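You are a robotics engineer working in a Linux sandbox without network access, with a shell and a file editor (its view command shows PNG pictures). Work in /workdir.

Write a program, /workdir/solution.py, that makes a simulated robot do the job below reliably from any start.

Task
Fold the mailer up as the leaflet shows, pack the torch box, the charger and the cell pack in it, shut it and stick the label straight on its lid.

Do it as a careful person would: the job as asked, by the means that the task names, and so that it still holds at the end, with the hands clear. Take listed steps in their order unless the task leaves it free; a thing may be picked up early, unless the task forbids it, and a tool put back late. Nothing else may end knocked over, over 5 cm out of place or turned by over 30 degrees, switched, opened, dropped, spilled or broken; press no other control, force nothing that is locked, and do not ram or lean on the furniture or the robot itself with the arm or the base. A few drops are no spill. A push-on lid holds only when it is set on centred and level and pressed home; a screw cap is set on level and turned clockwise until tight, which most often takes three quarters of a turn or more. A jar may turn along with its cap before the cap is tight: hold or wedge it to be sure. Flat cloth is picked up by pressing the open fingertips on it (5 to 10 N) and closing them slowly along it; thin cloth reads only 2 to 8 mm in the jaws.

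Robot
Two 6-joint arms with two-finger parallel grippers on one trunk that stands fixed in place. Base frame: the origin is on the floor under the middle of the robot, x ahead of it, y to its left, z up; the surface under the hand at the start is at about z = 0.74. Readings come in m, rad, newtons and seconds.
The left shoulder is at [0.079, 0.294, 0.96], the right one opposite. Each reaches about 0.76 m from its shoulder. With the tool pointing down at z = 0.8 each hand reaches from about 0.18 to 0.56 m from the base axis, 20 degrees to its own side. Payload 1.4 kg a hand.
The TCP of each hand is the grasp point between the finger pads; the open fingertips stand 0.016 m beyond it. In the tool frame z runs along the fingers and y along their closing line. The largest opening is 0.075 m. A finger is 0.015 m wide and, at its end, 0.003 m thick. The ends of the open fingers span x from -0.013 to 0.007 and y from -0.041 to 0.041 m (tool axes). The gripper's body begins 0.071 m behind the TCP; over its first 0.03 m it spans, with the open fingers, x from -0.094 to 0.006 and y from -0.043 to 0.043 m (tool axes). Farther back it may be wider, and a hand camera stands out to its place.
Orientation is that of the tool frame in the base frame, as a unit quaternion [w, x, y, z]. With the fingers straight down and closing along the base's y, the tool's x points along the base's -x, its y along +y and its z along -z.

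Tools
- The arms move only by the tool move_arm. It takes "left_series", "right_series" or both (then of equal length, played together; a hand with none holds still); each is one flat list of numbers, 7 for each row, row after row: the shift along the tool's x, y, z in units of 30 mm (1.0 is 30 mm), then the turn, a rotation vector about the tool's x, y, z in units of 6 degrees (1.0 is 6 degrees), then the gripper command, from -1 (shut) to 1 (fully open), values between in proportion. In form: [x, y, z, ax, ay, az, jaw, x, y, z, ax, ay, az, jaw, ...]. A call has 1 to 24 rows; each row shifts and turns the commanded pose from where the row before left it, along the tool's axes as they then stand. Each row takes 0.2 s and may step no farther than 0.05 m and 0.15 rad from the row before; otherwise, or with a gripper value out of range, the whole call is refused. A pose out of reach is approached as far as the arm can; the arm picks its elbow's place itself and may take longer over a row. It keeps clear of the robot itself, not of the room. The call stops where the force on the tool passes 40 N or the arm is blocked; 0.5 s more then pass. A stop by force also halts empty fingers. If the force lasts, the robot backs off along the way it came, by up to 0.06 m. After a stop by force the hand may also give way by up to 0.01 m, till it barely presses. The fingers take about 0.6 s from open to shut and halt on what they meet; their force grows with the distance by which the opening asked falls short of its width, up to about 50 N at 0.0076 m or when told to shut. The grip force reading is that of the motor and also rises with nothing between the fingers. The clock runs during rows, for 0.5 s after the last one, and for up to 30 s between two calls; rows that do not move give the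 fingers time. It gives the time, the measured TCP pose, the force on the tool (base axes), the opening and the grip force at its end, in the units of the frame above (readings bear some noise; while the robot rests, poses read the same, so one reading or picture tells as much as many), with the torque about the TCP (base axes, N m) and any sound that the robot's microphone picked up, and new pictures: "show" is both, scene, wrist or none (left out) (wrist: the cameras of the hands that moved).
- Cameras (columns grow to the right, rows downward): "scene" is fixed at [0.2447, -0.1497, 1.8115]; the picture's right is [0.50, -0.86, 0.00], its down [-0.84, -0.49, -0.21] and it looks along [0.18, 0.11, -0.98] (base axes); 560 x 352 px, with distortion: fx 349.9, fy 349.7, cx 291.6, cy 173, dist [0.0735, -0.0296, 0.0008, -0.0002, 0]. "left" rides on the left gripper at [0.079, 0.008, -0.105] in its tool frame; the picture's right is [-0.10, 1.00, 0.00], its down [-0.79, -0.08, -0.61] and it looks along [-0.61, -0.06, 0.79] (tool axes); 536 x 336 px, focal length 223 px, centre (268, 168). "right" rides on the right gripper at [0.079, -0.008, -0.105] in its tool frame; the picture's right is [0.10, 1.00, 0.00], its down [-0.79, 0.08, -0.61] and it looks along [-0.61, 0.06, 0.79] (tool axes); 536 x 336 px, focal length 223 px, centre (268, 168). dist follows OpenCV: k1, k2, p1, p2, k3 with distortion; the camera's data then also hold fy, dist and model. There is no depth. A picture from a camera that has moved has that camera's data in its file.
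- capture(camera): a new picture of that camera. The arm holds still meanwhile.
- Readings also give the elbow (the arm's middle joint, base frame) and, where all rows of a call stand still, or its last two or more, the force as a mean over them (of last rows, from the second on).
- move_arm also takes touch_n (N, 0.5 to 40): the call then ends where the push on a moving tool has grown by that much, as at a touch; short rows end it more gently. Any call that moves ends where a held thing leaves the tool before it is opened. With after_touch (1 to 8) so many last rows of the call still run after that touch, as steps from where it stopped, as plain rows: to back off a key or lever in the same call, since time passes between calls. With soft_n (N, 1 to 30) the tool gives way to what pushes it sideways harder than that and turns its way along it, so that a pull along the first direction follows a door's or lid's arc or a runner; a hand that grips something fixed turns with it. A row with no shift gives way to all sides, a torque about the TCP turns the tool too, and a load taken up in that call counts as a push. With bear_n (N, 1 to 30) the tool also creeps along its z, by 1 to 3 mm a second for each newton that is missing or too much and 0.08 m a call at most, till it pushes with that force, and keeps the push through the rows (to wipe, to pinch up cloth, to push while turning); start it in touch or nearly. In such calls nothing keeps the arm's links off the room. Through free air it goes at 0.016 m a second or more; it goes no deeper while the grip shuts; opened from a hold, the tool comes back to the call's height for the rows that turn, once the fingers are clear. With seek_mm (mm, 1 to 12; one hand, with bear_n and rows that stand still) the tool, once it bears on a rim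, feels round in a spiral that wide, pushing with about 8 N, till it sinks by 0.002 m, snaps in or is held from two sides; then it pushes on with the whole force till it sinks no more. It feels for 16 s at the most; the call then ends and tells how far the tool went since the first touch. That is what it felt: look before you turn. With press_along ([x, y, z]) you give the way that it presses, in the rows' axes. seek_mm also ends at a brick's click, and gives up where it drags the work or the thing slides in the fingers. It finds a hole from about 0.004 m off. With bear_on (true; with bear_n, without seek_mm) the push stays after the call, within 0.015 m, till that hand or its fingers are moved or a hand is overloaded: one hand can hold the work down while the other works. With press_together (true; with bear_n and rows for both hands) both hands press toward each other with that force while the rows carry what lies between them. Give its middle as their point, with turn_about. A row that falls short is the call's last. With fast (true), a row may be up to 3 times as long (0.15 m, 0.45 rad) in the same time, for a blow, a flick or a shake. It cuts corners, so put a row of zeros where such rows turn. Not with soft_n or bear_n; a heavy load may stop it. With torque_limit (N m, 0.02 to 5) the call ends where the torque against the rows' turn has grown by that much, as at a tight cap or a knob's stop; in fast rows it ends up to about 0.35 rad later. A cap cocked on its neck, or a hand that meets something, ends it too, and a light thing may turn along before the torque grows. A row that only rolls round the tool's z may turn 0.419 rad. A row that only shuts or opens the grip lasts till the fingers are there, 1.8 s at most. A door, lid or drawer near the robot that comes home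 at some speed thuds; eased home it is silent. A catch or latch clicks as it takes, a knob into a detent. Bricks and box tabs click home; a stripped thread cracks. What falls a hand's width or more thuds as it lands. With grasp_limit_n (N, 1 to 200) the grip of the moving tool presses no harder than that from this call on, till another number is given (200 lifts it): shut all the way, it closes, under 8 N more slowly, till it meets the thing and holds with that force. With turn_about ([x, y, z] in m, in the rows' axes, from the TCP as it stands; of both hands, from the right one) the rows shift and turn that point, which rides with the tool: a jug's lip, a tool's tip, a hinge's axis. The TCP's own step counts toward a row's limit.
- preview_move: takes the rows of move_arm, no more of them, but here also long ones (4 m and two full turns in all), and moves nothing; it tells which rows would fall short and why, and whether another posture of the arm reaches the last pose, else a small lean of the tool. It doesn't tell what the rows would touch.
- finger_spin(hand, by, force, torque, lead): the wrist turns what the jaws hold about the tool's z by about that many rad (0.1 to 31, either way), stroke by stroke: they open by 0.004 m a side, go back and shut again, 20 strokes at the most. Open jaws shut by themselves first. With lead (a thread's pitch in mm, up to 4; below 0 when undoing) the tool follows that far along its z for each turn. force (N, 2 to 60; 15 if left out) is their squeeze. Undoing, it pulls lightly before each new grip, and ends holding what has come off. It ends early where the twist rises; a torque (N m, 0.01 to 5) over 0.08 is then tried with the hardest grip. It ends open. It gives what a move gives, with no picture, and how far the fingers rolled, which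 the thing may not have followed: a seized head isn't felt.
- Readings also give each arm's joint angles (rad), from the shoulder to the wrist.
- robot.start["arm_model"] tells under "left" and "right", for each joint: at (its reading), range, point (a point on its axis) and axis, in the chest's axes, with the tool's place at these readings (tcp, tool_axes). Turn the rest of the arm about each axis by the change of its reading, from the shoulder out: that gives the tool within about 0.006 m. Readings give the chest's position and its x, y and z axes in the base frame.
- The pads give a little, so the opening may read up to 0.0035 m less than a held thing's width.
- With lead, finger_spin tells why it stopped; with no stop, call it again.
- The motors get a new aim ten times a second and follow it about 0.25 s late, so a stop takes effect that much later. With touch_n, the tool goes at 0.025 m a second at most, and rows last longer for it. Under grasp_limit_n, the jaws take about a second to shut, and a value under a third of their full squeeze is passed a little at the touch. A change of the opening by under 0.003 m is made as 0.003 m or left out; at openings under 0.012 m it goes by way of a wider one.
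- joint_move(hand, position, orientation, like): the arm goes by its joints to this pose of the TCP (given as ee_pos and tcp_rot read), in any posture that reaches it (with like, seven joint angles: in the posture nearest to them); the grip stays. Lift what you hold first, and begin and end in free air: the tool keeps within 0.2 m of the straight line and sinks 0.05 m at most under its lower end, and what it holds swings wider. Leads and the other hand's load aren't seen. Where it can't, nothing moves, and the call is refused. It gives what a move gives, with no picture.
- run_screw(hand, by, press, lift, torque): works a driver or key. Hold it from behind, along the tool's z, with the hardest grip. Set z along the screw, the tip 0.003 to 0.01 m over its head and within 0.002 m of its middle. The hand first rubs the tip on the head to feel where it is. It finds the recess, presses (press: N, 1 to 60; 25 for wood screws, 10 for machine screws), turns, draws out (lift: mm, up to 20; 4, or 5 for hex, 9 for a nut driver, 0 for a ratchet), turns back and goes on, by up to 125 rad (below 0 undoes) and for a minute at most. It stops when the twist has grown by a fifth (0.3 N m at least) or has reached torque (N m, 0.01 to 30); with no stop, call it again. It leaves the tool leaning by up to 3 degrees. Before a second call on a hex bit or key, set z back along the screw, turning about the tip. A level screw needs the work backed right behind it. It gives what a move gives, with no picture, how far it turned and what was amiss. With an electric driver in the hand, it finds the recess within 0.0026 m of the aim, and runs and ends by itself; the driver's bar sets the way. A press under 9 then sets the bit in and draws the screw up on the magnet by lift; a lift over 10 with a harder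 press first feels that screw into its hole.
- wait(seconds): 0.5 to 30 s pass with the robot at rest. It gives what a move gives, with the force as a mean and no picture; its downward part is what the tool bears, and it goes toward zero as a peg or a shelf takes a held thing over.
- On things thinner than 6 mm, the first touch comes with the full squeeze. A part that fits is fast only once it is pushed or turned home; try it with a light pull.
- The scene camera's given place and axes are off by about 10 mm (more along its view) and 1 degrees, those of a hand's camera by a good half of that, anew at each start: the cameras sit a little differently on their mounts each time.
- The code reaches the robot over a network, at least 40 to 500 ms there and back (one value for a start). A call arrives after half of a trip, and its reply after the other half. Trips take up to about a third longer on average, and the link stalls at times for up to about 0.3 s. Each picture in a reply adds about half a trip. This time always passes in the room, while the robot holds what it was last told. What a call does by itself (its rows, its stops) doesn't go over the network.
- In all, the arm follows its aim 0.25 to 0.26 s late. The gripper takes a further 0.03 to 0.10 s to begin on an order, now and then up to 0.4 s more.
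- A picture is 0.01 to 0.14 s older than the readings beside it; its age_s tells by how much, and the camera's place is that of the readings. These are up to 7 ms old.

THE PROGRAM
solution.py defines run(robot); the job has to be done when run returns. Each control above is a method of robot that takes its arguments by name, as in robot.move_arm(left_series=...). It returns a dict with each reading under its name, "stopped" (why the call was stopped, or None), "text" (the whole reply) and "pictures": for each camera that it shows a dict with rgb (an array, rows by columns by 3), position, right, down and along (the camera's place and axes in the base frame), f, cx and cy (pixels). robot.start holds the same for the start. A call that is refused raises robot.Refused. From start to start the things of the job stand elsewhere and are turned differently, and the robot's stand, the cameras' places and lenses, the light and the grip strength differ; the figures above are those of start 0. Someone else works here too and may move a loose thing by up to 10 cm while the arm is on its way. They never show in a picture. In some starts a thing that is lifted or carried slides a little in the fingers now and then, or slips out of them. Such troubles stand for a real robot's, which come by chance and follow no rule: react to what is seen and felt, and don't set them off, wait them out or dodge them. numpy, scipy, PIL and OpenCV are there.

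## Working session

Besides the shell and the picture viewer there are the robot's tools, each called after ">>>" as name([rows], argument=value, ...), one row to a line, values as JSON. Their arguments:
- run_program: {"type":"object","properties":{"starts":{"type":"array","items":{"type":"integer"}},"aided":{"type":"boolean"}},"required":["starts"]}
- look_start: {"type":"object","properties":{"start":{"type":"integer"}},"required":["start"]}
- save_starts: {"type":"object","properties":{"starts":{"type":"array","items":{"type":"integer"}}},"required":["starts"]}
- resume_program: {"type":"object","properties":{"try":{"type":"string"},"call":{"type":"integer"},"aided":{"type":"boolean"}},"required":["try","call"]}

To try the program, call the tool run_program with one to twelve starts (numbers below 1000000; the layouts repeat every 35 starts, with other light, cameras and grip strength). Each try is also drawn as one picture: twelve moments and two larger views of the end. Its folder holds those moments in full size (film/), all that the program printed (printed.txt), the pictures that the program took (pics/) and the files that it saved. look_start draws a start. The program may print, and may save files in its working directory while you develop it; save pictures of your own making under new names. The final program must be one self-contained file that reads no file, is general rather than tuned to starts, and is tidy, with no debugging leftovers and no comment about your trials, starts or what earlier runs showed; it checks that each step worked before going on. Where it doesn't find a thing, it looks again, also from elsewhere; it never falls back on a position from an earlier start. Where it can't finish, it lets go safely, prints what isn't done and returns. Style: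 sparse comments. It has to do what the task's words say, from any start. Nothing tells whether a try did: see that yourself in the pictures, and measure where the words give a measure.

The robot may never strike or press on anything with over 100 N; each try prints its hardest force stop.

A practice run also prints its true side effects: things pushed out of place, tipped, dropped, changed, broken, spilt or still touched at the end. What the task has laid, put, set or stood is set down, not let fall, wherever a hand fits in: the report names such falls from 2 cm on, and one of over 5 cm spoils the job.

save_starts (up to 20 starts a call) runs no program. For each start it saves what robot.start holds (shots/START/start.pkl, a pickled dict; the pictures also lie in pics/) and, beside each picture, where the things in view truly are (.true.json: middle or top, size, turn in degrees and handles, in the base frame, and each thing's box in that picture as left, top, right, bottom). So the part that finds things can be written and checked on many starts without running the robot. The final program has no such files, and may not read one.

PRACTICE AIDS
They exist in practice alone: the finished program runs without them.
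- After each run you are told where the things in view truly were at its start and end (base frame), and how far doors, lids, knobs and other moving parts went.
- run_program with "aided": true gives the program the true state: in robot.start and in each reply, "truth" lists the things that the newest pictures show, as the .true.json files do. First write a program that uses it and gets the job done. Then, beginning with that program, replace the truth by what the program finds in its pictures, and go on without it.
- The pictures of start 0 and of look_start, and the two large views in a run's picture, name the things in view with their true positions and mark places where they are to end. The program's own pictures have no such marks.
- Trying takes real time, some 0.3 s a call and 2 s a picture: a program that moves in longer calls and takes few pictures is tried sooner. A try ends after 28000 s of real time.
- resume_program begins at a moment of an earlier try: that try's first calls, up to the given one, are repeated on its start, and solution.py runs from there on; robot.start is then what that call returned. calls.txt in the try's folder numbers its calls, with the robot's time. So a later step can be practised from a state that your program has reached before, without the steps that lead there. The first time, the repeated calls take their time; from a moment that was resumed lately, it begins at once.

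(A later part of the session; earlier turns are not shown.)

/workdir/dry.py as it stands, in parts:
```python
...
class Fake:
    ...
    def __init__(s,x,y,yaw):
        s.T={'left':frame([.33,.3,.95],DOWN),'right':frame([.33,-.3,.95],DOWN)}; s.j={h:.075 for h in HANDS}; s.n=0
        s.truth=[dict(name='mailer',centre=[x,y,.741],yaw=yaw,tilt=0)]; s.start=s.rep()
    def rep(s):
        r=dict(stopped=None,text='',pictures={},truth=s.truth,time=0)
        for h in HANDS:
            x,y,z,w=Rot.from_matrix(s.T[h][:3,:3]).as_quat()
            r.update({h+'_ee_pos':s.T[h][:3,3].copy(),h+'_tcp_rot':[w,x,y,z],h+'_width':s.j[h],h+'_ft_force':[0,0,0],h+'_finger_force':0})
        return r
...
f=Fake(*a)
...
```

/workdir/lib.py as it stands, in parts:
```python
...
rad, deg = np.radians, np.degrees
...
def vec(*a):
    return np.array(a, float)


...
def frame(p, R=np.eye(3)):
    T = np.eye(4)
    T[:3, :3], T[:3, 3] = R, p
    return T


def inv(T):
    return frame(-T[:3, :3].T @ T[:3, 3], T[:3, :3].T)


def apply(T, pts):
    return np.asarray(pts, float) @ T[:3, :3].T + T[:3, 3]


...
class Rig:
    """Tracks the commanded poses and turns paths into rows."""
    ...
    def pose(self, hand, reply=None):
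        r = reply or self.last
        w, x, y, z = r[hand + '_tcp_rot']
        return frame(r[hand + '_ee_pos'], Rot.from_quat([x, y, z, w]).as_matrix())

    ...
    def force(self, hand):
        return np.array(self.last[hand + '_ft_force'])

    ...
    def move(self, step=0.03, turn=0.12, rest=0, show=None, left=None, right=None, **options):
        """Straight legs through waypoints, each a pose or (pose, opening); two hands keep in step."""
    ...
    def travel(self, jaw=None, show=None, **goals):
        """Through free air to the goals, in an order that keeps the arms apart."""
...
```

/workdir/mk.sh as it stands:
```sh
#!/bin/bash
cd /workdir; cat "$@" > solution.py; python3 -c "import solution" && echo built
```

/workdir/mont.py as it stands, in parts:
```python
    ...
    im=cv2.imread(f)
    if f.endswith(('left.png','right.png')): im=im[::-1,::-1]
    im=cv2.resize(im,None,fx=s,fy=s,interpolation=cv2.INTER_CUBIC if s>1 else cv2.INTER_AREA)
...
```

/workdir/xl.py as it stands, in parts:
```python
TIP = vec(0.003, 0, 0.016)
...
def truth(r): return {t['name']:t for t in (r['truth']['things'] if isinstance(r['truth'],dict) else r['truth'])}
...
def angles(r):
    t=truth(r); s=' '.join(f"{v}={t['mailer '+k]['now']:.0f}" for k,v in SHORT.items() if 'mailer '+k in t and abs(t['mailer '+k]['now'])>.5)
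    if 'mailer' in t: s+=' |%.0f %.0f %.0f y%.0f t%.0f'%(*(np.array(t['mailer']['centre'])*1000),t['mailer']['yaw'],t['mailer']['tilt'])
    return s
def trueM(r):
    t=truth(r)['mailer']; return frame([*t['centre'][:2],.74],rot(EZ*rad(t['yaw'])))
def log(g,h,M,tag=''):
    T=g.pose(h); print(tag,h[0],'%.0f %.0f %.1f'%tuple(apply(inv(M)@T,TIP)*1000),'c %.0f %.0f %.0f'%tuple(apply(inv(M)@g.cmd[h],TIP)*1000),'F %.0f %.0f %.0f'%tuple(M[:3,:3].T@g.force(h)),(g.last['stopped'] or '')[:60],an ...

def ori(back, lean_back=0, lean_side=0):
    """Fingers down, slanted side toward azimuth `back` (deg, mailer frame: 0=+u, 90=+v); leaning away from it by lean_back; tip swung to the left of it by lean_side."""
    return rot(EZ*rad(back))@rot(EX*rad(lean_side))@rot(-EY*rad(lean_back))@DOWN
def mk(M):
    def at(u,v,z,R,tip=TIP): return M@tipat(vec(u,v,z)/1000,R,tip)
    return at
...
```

>>> resume_program(try="020_start1", call=8, aided=true)

```text
start 1: the program ran to its end; ended at 78 s after 31 calls; force stops 0; side effects: sp mailer is still touched; sp mailer front is still touched; picture: runs/022_start1/film.png
truly, at the start (base frame, m): mailer middle [0.411, 0.055, 0.741], turned -83.0 degrees; torch box middle [0.312, 0.351, 0.753], turned 141.0 degrees; mailer inside top [0.415, 0.055, 0.743], turned -83.0 degrees; charger middle [0.607, 0.314, 0.751], turned 164.0 degrees; cell pack middle [0.317, -0.252, 0.752], turned -79.0 degrees; label middle [0.479, -0.366, 0.815], turned -77.0 degrees; mailer right front ear middle [0.334, -0.078, 0.741], turned to -0.0 degrees (shut 90.0, open 0.0); mailer right wall top middle [0.43, -0.109, 0.741], turned to 0.0 degrees (shut 90.0, open 0.0); mailer right inner wall middle [0.434, -0.143, 0.741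], turned to 0.0 degrees (shut 90.0, open 0.0); mailer right outer wall middle [0.426, -0.075, 0.741], turned to 0.0 degrees (shut 90.0, open 0.0); mailer left front ear middle [0.306, 0.166, 0.741], turned to -0.0 degrees (shut 90.0, open 0.0); mailer front wall middle [0.319, 0.044, 0.741], turned to 0.0 degrees (shut 90.0, open 0.0); mailer left outer wall middle [0.396, 0.184, 0.741], turned to 0.0 degrees (shut 90.0, open 0.0); mailer left wall top middle [0.392, 0.218, 0.741], turned to 0.0 degrees (shut 90.0, open 0.0); mailer left inner wall middle [0.388, 0.252, 0.741], turned to 0.0 degrees (shut 90.0, open 0.0); mailer right back ear middle [0.517, -0.056, 0.741], turned to 0.0 degrees (shut 90.0, open 0.0)
truly, at the end (base frame, m): mailer middle [0.401, 0.016, 0.741], turned -89.0 degrees; torch box middle [0.312, 0.351, 0.753], turned 141.0 degrees; mailer inside top [0.405, 0.016, 0.743], turned -89.0 degrees; charger middle [0.607, 0.314, 0.751], turned 164.0 degrees; cell pack middle [0.317, -0.252, 0.752], turned -79.0 degrees; label middle [0.479, -0.366, 0.815], turned -77.0 degrees; mailer front wall middle [0.308, 0.014, 0.742], turned to 0.0 degrees (shut 90.0, open 0.0); mailer back wall middle [0.494, 0.018, 0.742], turned to 0.0 degrees (shut 90.0, open 0.0); mailer left front ear middle [0.307, 0.137, 0.742], turned to 0.0 degrees (shut 90.0, open 0.0); mailer left outer wall middle [0.398, 0.146, 0.742], turned to 0.0 degrees (shut 90.0, open 0.0); mailer left back ear middle [0.49, 0.14, 0.742], turned to 0.0 degrees (shut 90.0, open 0.0); mailer right outer wall middle [0.403, -0.114, 0.742], turned to 0.0 degrees (shut 90.0, open 0.0); mailer right back ear middle [0.495, -0.105, 0.742], turned to 0.0 degrees (shut 90.0, open 0.0);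 mailer left wall top middle [0.398, 0.181, 0.742], turned to -0.0 degrees (shut 90.0, open 0.0); mailer lid middle [0.585, 0.02, 0.742], turned to -0.0 degrees (shut 90.0, open 0.0); mailer right front ear middle [0.311, -0.108, 0.742], turned to 0.0 degrees (shut 90.0, open 0.0)
truly, parts that move: mailer right front ear turns from 90 (shut) to 0 (open) degrees: -0 at the start, -0 to -0 on the way, 0 at the end; mailer right wall top turns from 90 (shut) to 0 (open) degrees: 0 at the start, 0 to 0 on the way, 0 at the end; mailer right inner wall turns from 90 (shut) to 0 (open) degrees: 0 at the start, 0 to 0 on the way, 0 at the end; mailer right outer wall turns from 90 (shut) to 0 (open) degrees: 0 at the start, 0 to 0 on the way, 0 at the end; mailer left front ear turns from 90 (shut) to 0 (open) degrees: -0 at the start, -0 to -0 on the way, 0 at the end; mailer front wall turns from 90 (shut) to 0 (open) degrees: 0 at the start, 0 to 1.2 on the way, 0 at the end; mailer left outer wall turns from 90 (shut) to 0 (open) degrees: 0 at the start, 0 to 0 on the way, 0 at the end; mailer left wall top turns from 90 (shut) to 0 (open) degrees: 0 at the start, 0 to 0 on the way, -0 at the end
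 r -29 25 5.3 c -20 15 -35 F 1 3 13   |394 13 741 y-88 t0
(0, 0, 15, 25, 0.02) z0 9.1 [-103.2   10. ] [ 0. -1.] [ 3.  3. 11.]  |394 13 741 y-88 t0 [-101.3   28.3] [ 0. -1.]  |394 13 741 y-88 t0
(0, 20, 10, 25, 0.02) z0 9.7 [-122.4    8.7] [-6.  5.] [ 3.  4. 12.]  |394 13 741 y-88 t0 [-101.7   30.6] [-0. -3.]  |394 13 741 y-88 t0
(0.02, 0, 15, 25, 0.02) z0 6.2 [-121.     5.6] [-6.  3.] [3. 3. 9.]  |395 13 741 y-88 t0 [-106.6   26.2] [-0. -1.]  |395 14 741 y-88 t0
(0.02, 0, 15, 35, 0.006) z0 6.4 [-115.3    5.7] [-6.  2.] [ 1.  5. 11.]  |400 16 741 y-89 t0 [-96.   25.8] [-1. -1.] F=1 |400 16 741 y-89 t0
(0.02, 20, 15, 35, 0.02) z0 8.6 [-120.    7.] [-8.  5.] [ 3.  4. 11.]  |400 16 741 y-89 t0 [-97.1  28.8] [-0. -1.] F=1 |400 16 741 y-89 t0
(0, 0, 25, 30, 0.01) z0 11.5 [-97.7  13.3] [-0.  1.] [ 2.  4. 11.]  |400 16 741 y-89 t0 [-94.   31.3] [-0. -0.]  |400 16 741 y-89 t0
(0.075, 0, 15, 30, 0.01) z0 5.8 [-120.1    4. ] [-5.  0.] [ 3.  4. 12.]  |401 16 741 y-89 t0 [-120.1    4. ] [-5.  1.]  |401 16 741 y-89 t0
```

```bash
cd /workdir; 
cat > e4.py <<'EOF'

def run(robot):
    g=Rig(robot)
    Rr=ori(110,10,20)
    M=trueM(g.last); at=mk(M)
    for name,ue,v,vp in (('left front ear',-151,-88,-55),('left outer wall',-229,0,0)):
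      g.travel(left=at(ue-10,v,60,ori(90,0,-12)),right=at(20,vp,60,Rr),jaw=0)
      g.move(right=at(20,vp,15,Rr),step=.015); g.move(right=at(15,vp,-30,Rr),step=.005,show='scene'); log(g,'right',M)
      pin=g.cmd['right']
      for J,lb,ls,push,sp in ((0,0,-12,20,.004),(.02,0,-12,20,.004),(.02,15,-20,25,.01)):
        M=trueM(g.last); at=mk(M); R=ori(90,lb,ls); tp=TIP+vec(0,J/2,0)
        g.move(left=[(at(ue-10,v,30,R,tp),J)],step=.015)
        g.move(left=at(ue-10,v,0,R,tp),step=.005,rest=1); z0=apply(inv(M)@g.pose('left'),tp)[2]*1000
        g.move(left=[at(ue+push,v,z0-2,R,tp)],step=.005); 
        a=apply(inv(M)@g.pose('left'),tp)*1000; f=M[:3,:3].T@g.force('left'); s=angles(g.last); fr=M[:3,:3].T@g.force('right')
        g.move(left=at(ue+push,v,z0+20,R,tp),step=sp); b=apply(inv(M)@g.pose('left'),tp)*1000
        print((J,lb,ls,push,sp),'z0 %.1f'%z0,a[::2].round(1),f[::2].round(),s,b[::2].round(1),(M[:3,:3].T@g.force('left'))[::2].round(),angles(g.last))
        if truth(g.last)['mailer '+name]['now']>2:
            g.move(left=[at(ue-15,v,z0+14,R,tp)],step=.01); s=angles(g.last)
            g.move(left=[at(ue-15,v,z0+34,R,tp),at(ue+15,v,z0+34,R,tp),at(ue+15,v,z0,R,tp),at(ue+15,v,z0+30,R,tp)],step=.007); print('   ',s,'->',angles(g.last))
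      g.move(right=frame([0,0,.1])@pin,left=frame([0,0,.05])@g.cmd['left'])
EOF
./mk.sh lib.py xl.py e4.py; python3 dry.py .394 .013 -88 2>&1 | tail -5
```

```text
built
                                                    ~~~~~~~~~~~~^^^
  File "/workdir/solution.py", line 278, in run
    if truth(g.last)['mailer '+name]['now']>2:
       ~~~~~~~~~~~~~^^^^^^^^^^^^^^^^
KeyError: 'mailer left front ear'
```

>>> resume_program(try="020_start1", call=8, aided=true)

```text
start 1: the program ran to its end; ended at 87 s after 34 calls; force stops 0; side effects: none; picture: runs/023_start1/film.png
truly, at the start (base frame, m): mailer middle [0.411, 0.055, 0.741], turned -83.0 degrees; torch box middle [0.312, 0.351, 0.753], turned 141.0 degrees; mailer inside top [0.415, 0.055, 0.743], turned -83.0 degrees; charger middle [0.607, 0.314, 0.751], turned 164.0 degrees; cell pack middle [0.317, -0.252, 0.752], turned -79.0 degrees; label middle [0.479, -0.366, 0.815], turned -77.0 degrees; mailer right front ear middle [0.334, -0.078, 0.741], turned to -0.0 degrees (shut 90.0, open 0.0); mailer right wall top middle [0.43, -0.109, 0.741], turned to 0.0 degrees (shut 90.0, open 0.0); mailer right inner wall middle [0.434, -0.143, 0.741], turned to 0.0 degrees (shut 90.0, open 0.0); mailer right outer wall middle [0.426, -0.075, 0.741], turned to 0.0 degrees (shut 90.0, open 0.0); mailer left front ear middle [0.306, 0.166, 0.741], turned to -0.0 degrees (shut 90.0, open 0.0); mailer front wall middle [0.319, 0.044, 0.741], turned to 0.0 degrees (shut 90.0, open 0.0); mailer left outer wall middle [0.396, 0.184, 0.741], turned to 0.0 degrees (shut 90.0, open 0.0); mailer left wall top middle [0.392, 0.218, 0.741], turned to 0.0 degrees (shut 90.0, open 0.0); mailer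 left inner wall middle [0.388, 0.252, 0.741], turned to 0.0 degrees (shut 90.0, open 0.0); mailer right back ear middle [0.517, -0.056, 0.741], turned to 0.0 degrees (shut 90.0, open 0.0)
truly, at the end (base frame, m): mailer middle [0.395, 0.016, 0.741], turned -88.0 degrees; torch box middle [0.312, 0.351, 0.753], turned 141.0 degrees; mailer inside top [0.399, 0.016, 0.743], turned -88.0 degrees; charger middle [0.607, 0.314, 0.751], turned 164.0 degrees; cell pack middle [0.317, -0.252, 0.752], turned -79.0 degrees; label middle [0.479, -0.366, 0.815], turned -77.0 degrees; mailer left inner wall middle [0.387, 0.215, 0.742], turned to -0.0 degrees (shut 90.0, open 0.0); mailer left wall top middle [0.389, 0.181, 0.742], turned to -0.0 degrees (shut 90.0, open 0.0); mailer left outer wall middle [0.39, 0.146, 0.742], turned to 0.0 degrees (shut 90.0, open 0.0); mailer back wall middle [0.488, 0.02, 0.742], turned to 0.0 degrees (shut 90.0, open 0.0); mailer right outer wall middle [0.401, -0.114, 0.742], turned to 0.0 degrees (shut 90.0, open 0.0); mailer front wall middle [0.303, 0.012, 0.742], turned to 0.0 degrees (shut 90.0, open 0.0); mailer left back ear middle [0.482, 0.142, 0.742], turned to 0.0 degrees (shut 90.0, open 0.0); mailer left front ear middle [0.299, 0.134, 0.742], turned to 0.0 degrees (shut 90.0, open 0.0); mailer right back ear middle [0.492, -0.103, 0.742], turned to 0.0 degrees (shut 90.0, open 0.0); mailer right front ear middle [0.309, -0.11, 0.742], turned to 0.0 degrees (shut 90.0, open 0.0)
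truly, parts that move: mailer right front ear turns from 90 (shut) to 0 (open) degrees: -0 at the start, -0 to -0 on the way, 0 at the end; mailer right wall top turns from 90 (shut) to 0 (open) degrees: 0 at the start, 0 to 0 on the way, 0 at the end; mailer right inner wall turns from 90 (shut) to 0 (open) degrees: 0 at the start, 0 to 0 on the way, 0 at the end; mailer right outer wall turns from 90 (shut) to 0 (open) degrees: 0 at the start, 0 to 0 on the way, 0 at the end; mailer left front ear turns from 90 (shut) to 0 (open) degrees: -0 at the start, -0 to 14.5 on the way, 0 at the end; mailer front wall turns from 90 (shut) to 0 (open) degrees: 0 at the start, 0 to 0 on the way, 0 at the end; mailer left outer wall turns from 90 (shut) to 0 (open) degrees: 0 at the start, 0 to 0 on the way, 0 at the end; mailer left wall top turns from 90 (shut) to 0 (open) degrees: 0 at the start, 0 to 0 on the way, -0 at the end
 r 17 -52 4.3 c 15 -55 -30 F 7 -2 17   |395 14 742 y-88 t0
(0, 0, -12, 20, 0.004) z0 3.6 [-128.7    4.1] [-0.  0.]  |395 14 742 y-88 t0 [-128.5   23.3] [-0. -0.]  |395 14 742 y-88 t0
(0.02, 0, -12, 20, 0.004) z0 3.0 [-127.9    3.9] [-1.  0.]  |395 14 742 y-88 t0 [-128.7   22.4] [-0. -1.]  |395 14 742 y-88 t0
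(0.02, 15, -20, 25, 0.01) z0 3.8 [-145.2    2.7] [-10.  11.]  |395 14 742 y-88 t0 [-144.   18.] [-4. -1.] eLF=14 |395 14 742 y-88 t0
     |395 15 742 y-88 t0 ->  |395 15 742 y-88 t0
 r 14 3 4.3 c 15 0 -30 F 5 -3 13   |395 16 741 y-88 t0
(0, 0, -12, 20, 0.004) z0 4.2 [-205.7    5.1] [-0.  0.]  |395 16 741 y-88 t0 [-204.8   22.5] [-1. -0.]  |395 16 741 y-88 t0
(0.02, 0, -12, 20, 0.004) z0 4.7 [-205.3    5.9] [-0.  2.]  |395 16 741 y-88 t0 [-204.1   23.3] [-1.  0.]  |395 16 741 y-88 t0
(0.02, 15, -20, 25, 0.01) z0 3.8 [-198.9    4.4] [-0.  1.]  |395 16 741 y-88 t0 [-198.6   24.7] [ 0. -0.]  |395 16 741 y-88 t0
```

```bash
cd /workdir; 
cat > e4.py <<'EOF'

def run(robot):
    g=Rig(robot)
    Rr=ori(180,30,15)
    u0=-60
    M=trueM(g.last); at=mk(M)
    g.travel(left=at(u0,-130,60,ori(0,5,0)),right=at(u0+15,15,80,Rr),jaw=0)
    g.move(right=at(u0+15,15,15,Rr),step=.015); g.move(right=at(u0+25,-15,-45,Rr),step=.005,show='scene'); log(g,'right',M)
    pin=g.cmd['right']
    for J,lb,ls,push,sp in ((.02,15,20,40,.002),):
        M=trueM(g.last); at=mk(M); R=ori(0,lb,ls); tp=TIP+vec(0,-J/2,0)
        g.move(left=[(at(u0,-133,30,R,tp),J)],right=pin,step=.015)
        g.move(left=at(u0,-133,-5,R,tp),step=.005,rest=1,show='wrist'); z0=apply(inv(M)@g.pose('left'),tp)[2]*1000
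        g.move(left=[at(u0,-133,z0-2,R,tp),at(u0,-125+push,z0-2,R,tp)],step=.005,show='wrist')
        for z in (0,3,6,9,12,16,20):
            g.move(left=at(u0,-125+push,z0+z,R,tp),step=sp,show='wrist'); b=apply(inv(M)@g.pose('left'),tp)*1000
            print(z,b[1:].round(1),(M[:3,:3].T@g.force('left'))[1:].round(1),truth(g.last)['mailer front wall']['now'],angles(g.last))
EOF
./mk.sh lib.py xl.py e4.py
```

```text
built
```

>>> resume_program(try="020_start1", call=8, aided=true)

```text
start 1: the program ran to its end; ended at 46 s after 13 calls; force stops 0; side effects: sp mailer is still touched; picture: runs/024_start1/film.png
truly, at the start (base frame, m): mailer middle [0.411, 0.055, 0.741], turned -83.0 degrees; torch box middle [0.312, 0.351, 0.753], turned 141.0 degrees; mailer inside top [0.415, 0.055, 0.743], turned -83.0 degrees; charger middle [0.607, 0.314, 0.751], turned 164.0 degrees; cell pack middle [0.317, -0.252, 0.752], turned -79.0 degrees; label middle [0.479, -0.366, 0.815], turned -77.0 degrees; mailer right front ear middle [0.334, -0.078, 0.741], turned to -0.0 degrees (shut 90.0, open 0.0); mailer right wall top middle [0.43, -0.109, 0.741], turned to 0.0 degrees (shut 90.0, open 0.0); mailer right inner wall middle [0.434, -0.143, 0.741], turned to 0.0 degrees (shut 90.0, open 0.0); mailer right outer wall middle [0.426, -0.075, 0.741], turned to 0.0 degrees (shut 90.0, open 0.0); mailer left front ear middle [0.306, 0.166, 0.741], turned to -0.0 degrees (shut 90.0, open 0.0); mailer front wall middle [0.319, 0.044, 0.741], turned to 0.0 degrees (shut 90.0, open 0.0); mailer left outer wall middle [0.396, 0.184, 0.741], turned to 0.0 degrees (shut 90.0, open 0.0); mailer left wall top middle [0.392, 0.218, 0.741], turned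 to 0.0 degrees (shut 90.0, open 0.0); mailer left inner wall middle [0.388, 0.252, 0.741], turned to 0.0 degrees (shut 90.0, open 0.0); mailer right back ear middle [0.517, -0.056, 0.741], turned to 0.0 degrees (shut 90.0, open 0.0)
truly, at the end (base frame, m): mailer middle [0.399, 0.016, 0.741], turned -90.0 degrees; torch box middle [0.312, 0.351, 0.753], turned 141.0 degrees; mailer inside top [0.403, 0.016, 0.743], turned -90.0 degrees; charger middle [0.607, 0.314, 0.751], turned 164.0 degrees; cell pack middle [0.317, -0.252, 0.752], turned -79.0 degrees; label middle [0.479, -0.366, 0.815], turned -77.0 degrees; mailer left front ear middle [0.307, 0.138, 0.742], turned to 0.0 degrees (shut 90.0, open 0.0); mailer front wall middle [0.307, 0.015, 0.742], turned to 0.9 degrees (shut 90.0, open 0.0); mailer back wall middle [0.493, 0.017, 0.741], turned to -0.0 degrees (shut 90.0, open 0.0); mailer left outer wall middle [0.398, 0.146, 0.742], turned to 0.0 degrees (shut 90.0, open 0.0); mailer left back ear middle [0.49, 0.139, 0.742], turned to 0.0 degrees (shut 90.0, open 0.0); mailer left wall top middle [0.398, 0.181, 0.742], turned to -0.0 degrees (shut 90.0, open 0.0); mailer right outer wall middle [0.401, -0.114, 0.742], turned to 0.0 degrees (shut 90.0, open 0.0); mailer right back ear middle [0.492, -0.105, 0.742], turned to 0.0 degrees (shut 90.0, open 0.0); mailer left inner wall middle [0.398, 0.215, 0.742], turned to -0.0 degrees (shut 90.0, open 0.0); mailer lid middle [0.584, 0.018, 0.741], turned to 0.0 degrees (shut 90.0, open 0.0)
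truly, parts that move: mailer right front ear turns from 90 (shut) to 0 (open) degrees: -0 at the start, -0 to -0 on the way, 0 at the end; mailer right wall top turns from 90 (shut) to 0 (open) degrees: 0 at the start, 0 to 0 on the way, 0 at the end; mailer right inner wall turns from 90 (shut) to 0 (open) degrees: 0 at the start, 0 to 0 on the way, 0 at the end; mailer right outer wall turns from 90 (shut) to 0 (open) degrees: 0 at the start, 0 to 0 on the way, 0 at the end; mailer left front ear turns from 90 (shut) to 0 (open) degrees: -0 at the start, -0 to -0 on the way, 0 at the end; mailer front wall turns from 90 (shut) to 0 (open) degrees: 0 at the start, 0 to 0.9 on the way, 0.9 at the end; mailer left outer wall turns from 90 (shut) to 0 (open) degrees: 0 at the start, 0 to 0 on the way, 0 at the end; mailer left wall top turns from 90 (shut) to 0 (open) degrees: 0 at the start, 0 to 0 on the way, -0 at the end
 r -43 10 5.9 c -35 -15 -45 F 4 4 17   |394 13 741 y-88 t0
0 [-120.4    6.9] [-8.7  8.1] 0.0  |394 13 741 y-88 t0
3 [-120.3    7.1] [-8.   5.2] 0.0  |394 13 741 y-88 t0
6 [-115.8    7.8] [-4.8  0.8] 0.0  |397 15 741 y-89 t0
9 [-113.4    8.6] [-5.  -0.2] 0.3  |399 16 741 y-89 t0
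12 [-112.8    9.6] [-3.5 -0.9] 0.9 F=1 |399 16 741 y-89 t0
16 [-101.9   15.6] [-0.1 -1. ] 0.9 F=1 |399 16 741 y-90 t0
20 [-88.   27.5] [-0.7 -0.3] 0.9 F=1 |399 16 741 y-90 t0
```

```bash
cd /workdir; cat > crop.py <<'EOF'
import sys,cv2,numpy as np
# usage: crop.py out scale cols x0 y0 x1 y1 files...  (coords in the 180deg-turned wrist picture)
out,s,c=sys.argv[1],float(sys.argv[2]),int(sys.argv[3]); x0,y0,x1,y1=map(int,sys.argv[4:8]); ims=[]
for f in sys.argv[8:]:
    im=cv2.imread(f)
    if f.endswith(('left.png','right.png')): im=im[::-1,::-1]
    im=cv2.resize(im[y0:y1,x0:x1],None,fx=s,fy=s,interpolation=cv2.INTER_CUBIC); cv2.putText(im,f.split('/')[-1][:-4],(3,14),0,.5,(0,0,255),1); ims.append(im)
while len(ims)%c: ims.append(ims[0]*0)
cv2.imwrite(out,np.vstack([np.hstack(ims[i:i+c]) for i in range(0,len(ims),c)]))
EOF
python3 crop.py v/a.png 3 4 210 130 330 230 $(ls runs/024_start1/pics/*left.png | tail -9 | head -8)
```

```text
(no output)
```

View /workdir/v/a.png

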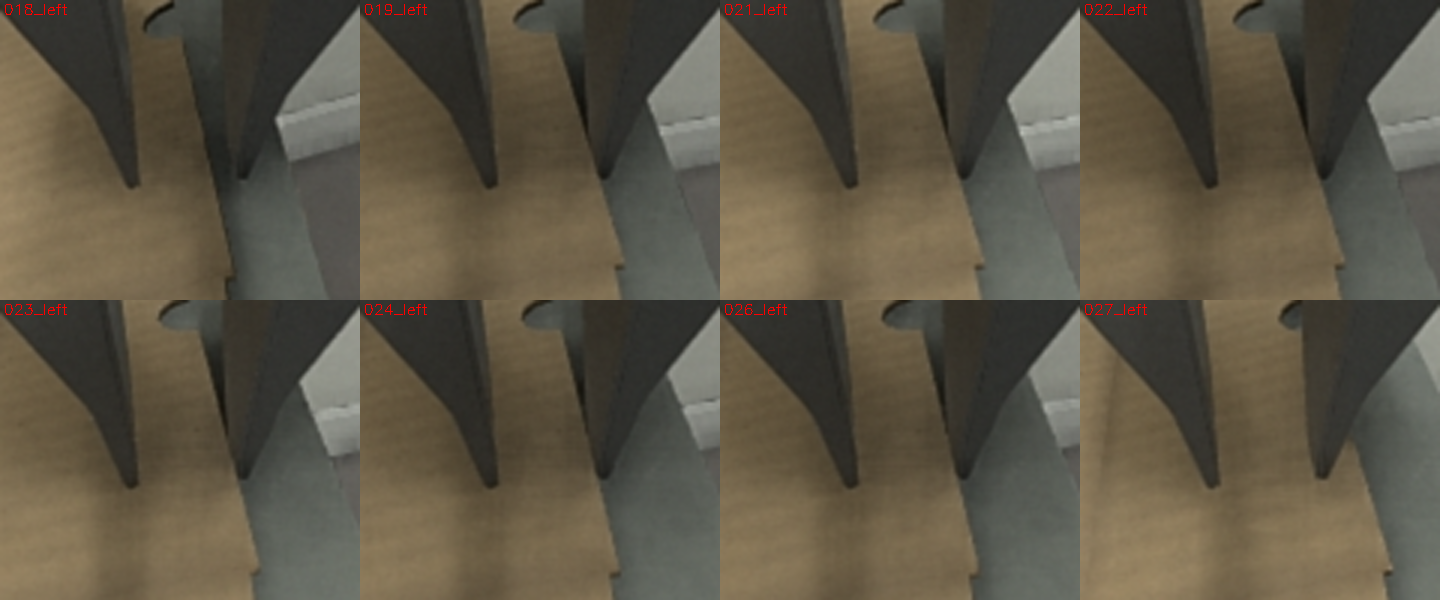

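```bash
cd /workdir; 
cat > e4.py <<'EOF'

def run(robot):
    g=Rig(robot)
    Rr=ori(180,30,15)
    u0=-45
    M=trueM(g.last); at=mk(M)
    g.travel(left=at(u0,-130,60,ori(0,5,0)),right=at(u0+15,15,80,Rr),jaw=0)
    for J,lb,ls,push,sp in ((.02,15,15,45,.004),(.02,0,8,45,.004),(0,10,18,45,.004),(.02,10,8,30,.004)):
        M=trueM(g.last); at=mk(M); R=ori(0,lb,ls); tp=TIP+vec(0,-J/2,0)
        g.move(left=[(at(u0,-133,30,R,tp),J)],right=at(u0+15,15,20,Rr),step=.015)
        g.move(left=at(u0,-133,-12,R,tp),right=at(u0+25,0,-50,Rr),step=.005,rest=1,show='scene'); z0=apply(inv(M)@g.pose('left'),tp)[2]*1000
        g.move(left=[at(u0,-125+push,z0-6,R,tp)],right=at(u0+25,-push,-55,Rr),step=.005)
        print((J,lb,ls,push,sp),round(z0,1),(M[:3,:3].T@g.force('right')).round())
        for z in (-6,4,12,22):
            g.move(left=at(u0,-125+push,z0+z,R,tp),step=sp); b=apply(inv(M)@g.pose('left'),tp)*1000
            print(' ',z,b[1:].round(1),(M[:3,:3].T@g.force('left'))[1:].round(1),angles(g.last))
        g.move(left=[at(u0,-135,z0+22,R,tp)],right=at(u0+15,15,20,Rr),step=.01); s=angles(g.last)
        if truth(g.last)['mailer front wall']['now']>.5:
            M=trueM(g.last); at=mk(M)
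            g.move(left=[at(u0,-135,z0+44,R,tp),at(u0,-110,z0+44,R,tp),at(u0,-110,z0-5,R,tp),at(u0,-110,z0+30,R,tp)],step=.007); print('   ',s,'->',angles(g.last))
EOF
./mk.sh lib.py xl.py e4.py
```

```text
built
```

>>> resume_program(try="020_start1", call=8, aided=true)

```text
start 1: the program ran to its end; ended at 88 s after 33 calls; force stops 0; side effects: sp mailer is still touched; sp mailer front is still touched; picture: runs/025_start1/film.png
truly, at the start (base frame, m): mailer middle [0.411, 0.055, 0.741], turned -83.0 degrees; torch box middle [0.312, 0.351, 0.753], turned 141.0 degrees; mailer inside top [0.415, 0.055, 0.743], turned -83.0 degrees; charger middle [0.607, 0.314, 0.751], turned 164.0 degrees; cell pack middle [0.317, -0.252, 0.752], turned -79.0 degrees; label middle [0.479, -0.366, 0.815], turned -77.0 degrees; mailer right front ear middle [0.334, -0.078, 0.741], turned to -0.0 degrees (shut 90.0, open 0.0); mailer right wall top middle [0.43, -0.109, 0.741], turned to 0.0 degrees (shut 90.0, open 0.0); mailer right inner wall middle [0.434, -0.143, 0.741], turned to 0.0 degrees (shut 90.0, open 0.0); mailer right outer wall middle [0.426, -0.075, 0.741], turned to 0.0 degrees (shut 90.0, open 0.0); mailer left front ear middle [0.306, 0.166, 0.741], turned to -0.0 degrees (shut 90.0, open 0.0); mailer front wall middle [0.319, 0.044, 0.741], turned to 0.0 degrees (shut 90.0, open 0.0); mailer left outer wall middle [0.396, 0.184, 0.741], turned to 0.0 degrees (shut 90.0, open 0.0); mailer left wall top middle [0.392, 0.218, 0.741], turned to 0.0 degrees (shut 90.0, open 0.0); mailer left inner wall middle [0.388, 0.252, 0.741], turned to 0.0 degrees (shut 90.0, open 0.0); mailer right back ear middle [0.517, -0.056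, 0.741], turned to 0.0 degrees (shut 90.0, open 0.0)
truly, at the end (base frame, m): mailer middle [0.456, 0.015, 0.741], turned -93.0 degrees; torch box middle [0.312, 0.351, 0.753], turned 141.0 degrees; mailer inside top [0.46, 0.014, 0.743], turned -93.0 degrees; charger middle [0.607, 0.314, 0.751], turned 164.0 degrees; cell pack middle [0.317, -0.252, 0.752], turned -79.0 degrees; label middle [0.479, -0.366, 0.815], turned -77.0 degrees; mailer front wall middle [0.363, 0.02, 0.741], turned to -0.0 degrees (shut 90.0, open 0.0); mailer left front ear middle [0.372, 0.142, 0.742], turned to 0.0 degrees (shut 90.0, open 0.0); mailer back wall middle [0.549, 0.009, 0.741], turned to 0.0 degrees (shut 90.0, open 0.0); mailer left outer wall middle [0.464, 0.144, 0.742], turned to 0.0 degrees (shut 90.0, open 0.0); mailer left back ear middle [0.555, 0.131, 0.742], turned to 0.0 degrees (shut 90.0, open 0.0); mailer left wall top middle [0.466, 0.179, 0.742], turned to 0.0 degrees (shut 90.0, open 0.0); mailer right outer wall middle [0.448, -0.115, 0.741], turned to -0.0 degrees (shut 90.0, open 0.0); mailer right back ear middle [0.54, -0.113, 0.742], turned to 0.0 degrees (shut 90.0, open 0.0); mailer lid middle [0.64, 0.004, 0.742], turned to 0.0 degrees (shut 90.0, open 0.0); mailer right front ear middle [0.357, -0.102, 0.742], turned to 0.0 degrees (shut 90.0, open 0.0)
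truly, parts that move: mailer right front ear turns from 90 (shut) to 0 (open) degrees: -0 at the start, -0 to -0 on the way, 0 at the end; mailer right wall top turns from 90 (shut) to 0 (open) degrees: 0 at the start, 0 to 0 on the way, 0 at the end; mailer right inner wall turns from 90 (shut) to 0 (open) degrees: 0 at the start, 0 to 0 on the way, 0 at the end; mailer right outer wall turns from 90 (shut) to 0 (open) degrees: 0 at the start, 0 to 0 on the way, -0 at the end; mailer left front ear turns from 90 (shut) to 0 (open) degrees: -0 at the start, -0 to -0 on the way, 0 at the end; mailer front wall turns from 90 (shut) to 0 (open) degrees: 0 at the start, 0 to 0 on the way, -0 at the end; mailer left outer wall turns from 90 (shut) to 0 (open) degrees: 0 at the start, 0 to 0 on the way, 0 at the end; mailer left wall top turns from 90 (shut) to 0 (open) degrees: 0 at the start, 0 to 0 on the way, 0 at the end
(0.02, 15, 15, 45, 0.004) 7.1 [ 1. -0.  1.]
  -6 [-100.8    6. ] [-8.8 14.6]  |413 12 742 y-89 t0
  4 [-82.3  10.1] [-1.1  0.9]  |430 15 742 y-92 t0
  12 [-76.8  15.8] [ 0.3 -0.8]  |433 16 742 y-93 t0
  22 [-75.7  25.3] [ 0.4 -0.8]  |433 16 742 y-93 t0
(0.02, 0, 8, 45, 0.004) 4.4 [ 2. -2.  0.]
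  -6 [-96.2   5.9] [-7.1  7.8]  |456 15 742 y-93 t0
  4 [-96.1   6.6] [-4.7  3.6]  |456 15 742 y-93 t0
  12 [-96.1   6.5] [-5.5  3. ]  |456 15 742 y-93 t0
  22 [-96.1   6.5] [-4.  3.]  |456 15 742 y-93 t0
(0, 10, 18, 45, 0.004) 10.4 [ 1. -1.  1.]
  -6 [-82.1  11. ] [-4.3  6.8]  |456 14 742 y-93 t0
  4 [-82.1  12.3] [-1.4 -0.8]  |456 14 742 y-93 t0
  12 [-83.   17.1] [-1.8  1.1]  |456 14 742 y-93 t0
  22 [-80.5  27.3] [ 0.4 -0.3]  |456 14 742 y-93 t0
(0.02, 10, 8, 30, 0.004) 5.0 [ 5.  3. 18.]
  -6 [-127.9    5.9] [-5.6 10.8]  |456 15 741 y-93 t0
  4 [-127.9    5.9] [-6.3 10.8]  |456 15 741 y-93 t0
  12 [-127.8    6. ] [-6.2 10.6]  |456 15 741 y-93 t0
  22 [-127.7    6. ] [-6.1 11.9]  |456 15 741 y-93 t0
```

```bash
cd /workdir; cat >> xl.py <<'EOF'
_play=Rig.play
def play(self,paths,show=None,**o):
    r=_play(self,paths,show,**o)
    t=[l for l in r['text'].split('\n') if any(k in l for k in ('stopped','reach','sound','heard'))]
    if t: print('   !',' / '.join(t)[:230].replace('out of reach, approached as far as the arm can',''))
    return r
Rig.play=play
EOF
sed -i "s/,(g.last\['stopped'\] or '')\[:60\],angles(g.last) if 'truth' in g.last else '', .*$/,angles(g.last) if 'truth' in g.last else '')/" xl.py
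python3 - <<'EOF'
s=open('/workdir/dry.py').read()
s=s.replace("s.start=s.rep()","s.truth+=[dict(name='mailer '+k,now=0) for k in solution.SHORT]; s.start=s.rep()")
open('/workdir/dry.py','w').write(s)
EOF
./mk.sh lib.py xl.py e4.py; python3 dry.py .394 .013 -88 2>&1 | head -8; python3 - <<'EOF'
import cv2
im=cv2.imread('/workdir/runs/025_start1/film.png'); print(im.shape)
EOF
ls runs/025_start1/film; cat runs/025_start1/calls.txt | sed -n 9,16p
```

```text
built
!! call 4 ['run:279'] {'gap': -0.009} {}
!! call 5 ['run:282'] {'gap': -0.009} {}
!! call 6 ['run:282'] {'gap': -0.007} {}
!! call 7 ['run:282'] {'gap': -0.004} {}
!! call 8 ['run:282'] {'gap': -0.003} {}
!! call 9 ['run:284'] {'gap': 0.006} {}
!! call 12 ['run:279'] {'gap': -0.024} {}
!! call 13 ['run:282'] {'gap': -0.024} {}
(1000, 1280, 3)
00_14s.png
01_15s.png
02_27s.png
03_34s.png
04_40s.png
05_46s.png
06_57s.png
07_63s.png
08_69s.png
09_74s.png
10_85s.png
11_88s.png
9 21.6 s move_arm
10 23.3 s move_arm
11 27.4 s move_arm
12 30.6 s move_arm
13 33.9 s move_arm
14 35.3 s move_arm
15 36.8 s move_arm
16 38.2 s move_arm
```

```bash
cd /workdir
cat > e6.py <<'EOF'

def tipz(g,h,M,tp=TIP): return apply(inv(M)@g.pose(h),tp)[2]*1000
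def run(robot):
    g=Rig(robot)
    Rr=ori(225,0,-50)
    M=trueM(g.last); at=mk(M)
    J=.02; R=ori(90,15,-20); tp=TIP+vec(0,J/2,0); v=85
    g.travel(left=at(-160,v,50,R,tp),right=at(10,-15,60,Rr),jaw=dict(left=J,right=0))
    g.move(left=at(-160,v,15,R,tp),right=at(10,-15,15,Rr),step=.015)
    g.move(left=at(-160,v,-10,R,tp),right=at(10,-15,-35,Rr),step=.005,rest=1,show='scene'); z0=tipz(g,'left',M,tp); log(g,'right',M,z0)
    g.move(left=[at(-160,v,z0-3,R,tp),at(-151+22,v,z0-3,R,tp)],step=.005); log(g,'left',M,'push')
    g.move(left=at(-151+22,v,z0+15,R,tp),step=.004); log(g,'left',M,'lift')
    g.move(left=at(-151+28,v,z0+34,R,tp),step=.004); log(g,'left',M,'lift')
    g.move(left=at(-175,v,z0+34,R,tp),step=.01); log(g,'left',M,'off')
    R=ori(105,0,-57); v=97
    g.move(left=(at(-175,v,30,R),0)); 
    g.move(left=at(-165,v,-5,R),step=.005,rest=1); z0=tipz(g,'left',M); log(g,'left',M,'down')
    g.move(left=[at(-165,v,z0+1,R),at(-120,v,z0+1,R)],step=.008); log(g,'left',M,'in')
    g.move(left=at(-75,v,z0+1,R),step=.008,show='both'); log(g,'left',M,'in')
    def arc(a,r=38,u=-75,R=R): return at(u,61.5+r*np.cos(rad(a)),r*np.sin(rad(a))+3,R)
    g.move(left=[arc(a) for a in (15,30)],step=.006); log(g,'left',M,'30')
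    g.move(left=[arc(a) for a in (45,60)],step=.006); log(g,'left',M,'60')
    R=ori(90,0,-57)
    g.move(left=[arc(a,42,R=R) for a in (75,90,105)],step=.008,show='both'); log(g,'left',M,'105')
    g.move(left=[arc(a,45,R=R) for a in (120,135)],step=.008,show='both'); log(g,'left',M,'135');log(g,'right',M)
    g.move(right=[at(10,-15,10,Rr),at(180,-60,40,ori(235,0,-50))],step=.02); log(g,'left',M,'pin off')
    g.move(left=[arc(a,45,R=R) for a in (150,165,180,195)],step=.008,show='both'); log(g,'left',M,'195')
    g.move(left=[arc(a,45,R=R) for a in (165,140,115,90,70)]+[at(-200,90,60,R)],step=.015,show='both'); log(g,'left',M,'back')
EOF
./mk.sh lib.py xl.py e6.py; python3 dry.py .394 .013 -88 2>&1 | head -8
```

```text
built
!! call 16 ['run:293'] {'right': -0.06} {'right': [0.24, 0.38, 2.99, -0.94, 0.56, -2.12]}
calls 18
```

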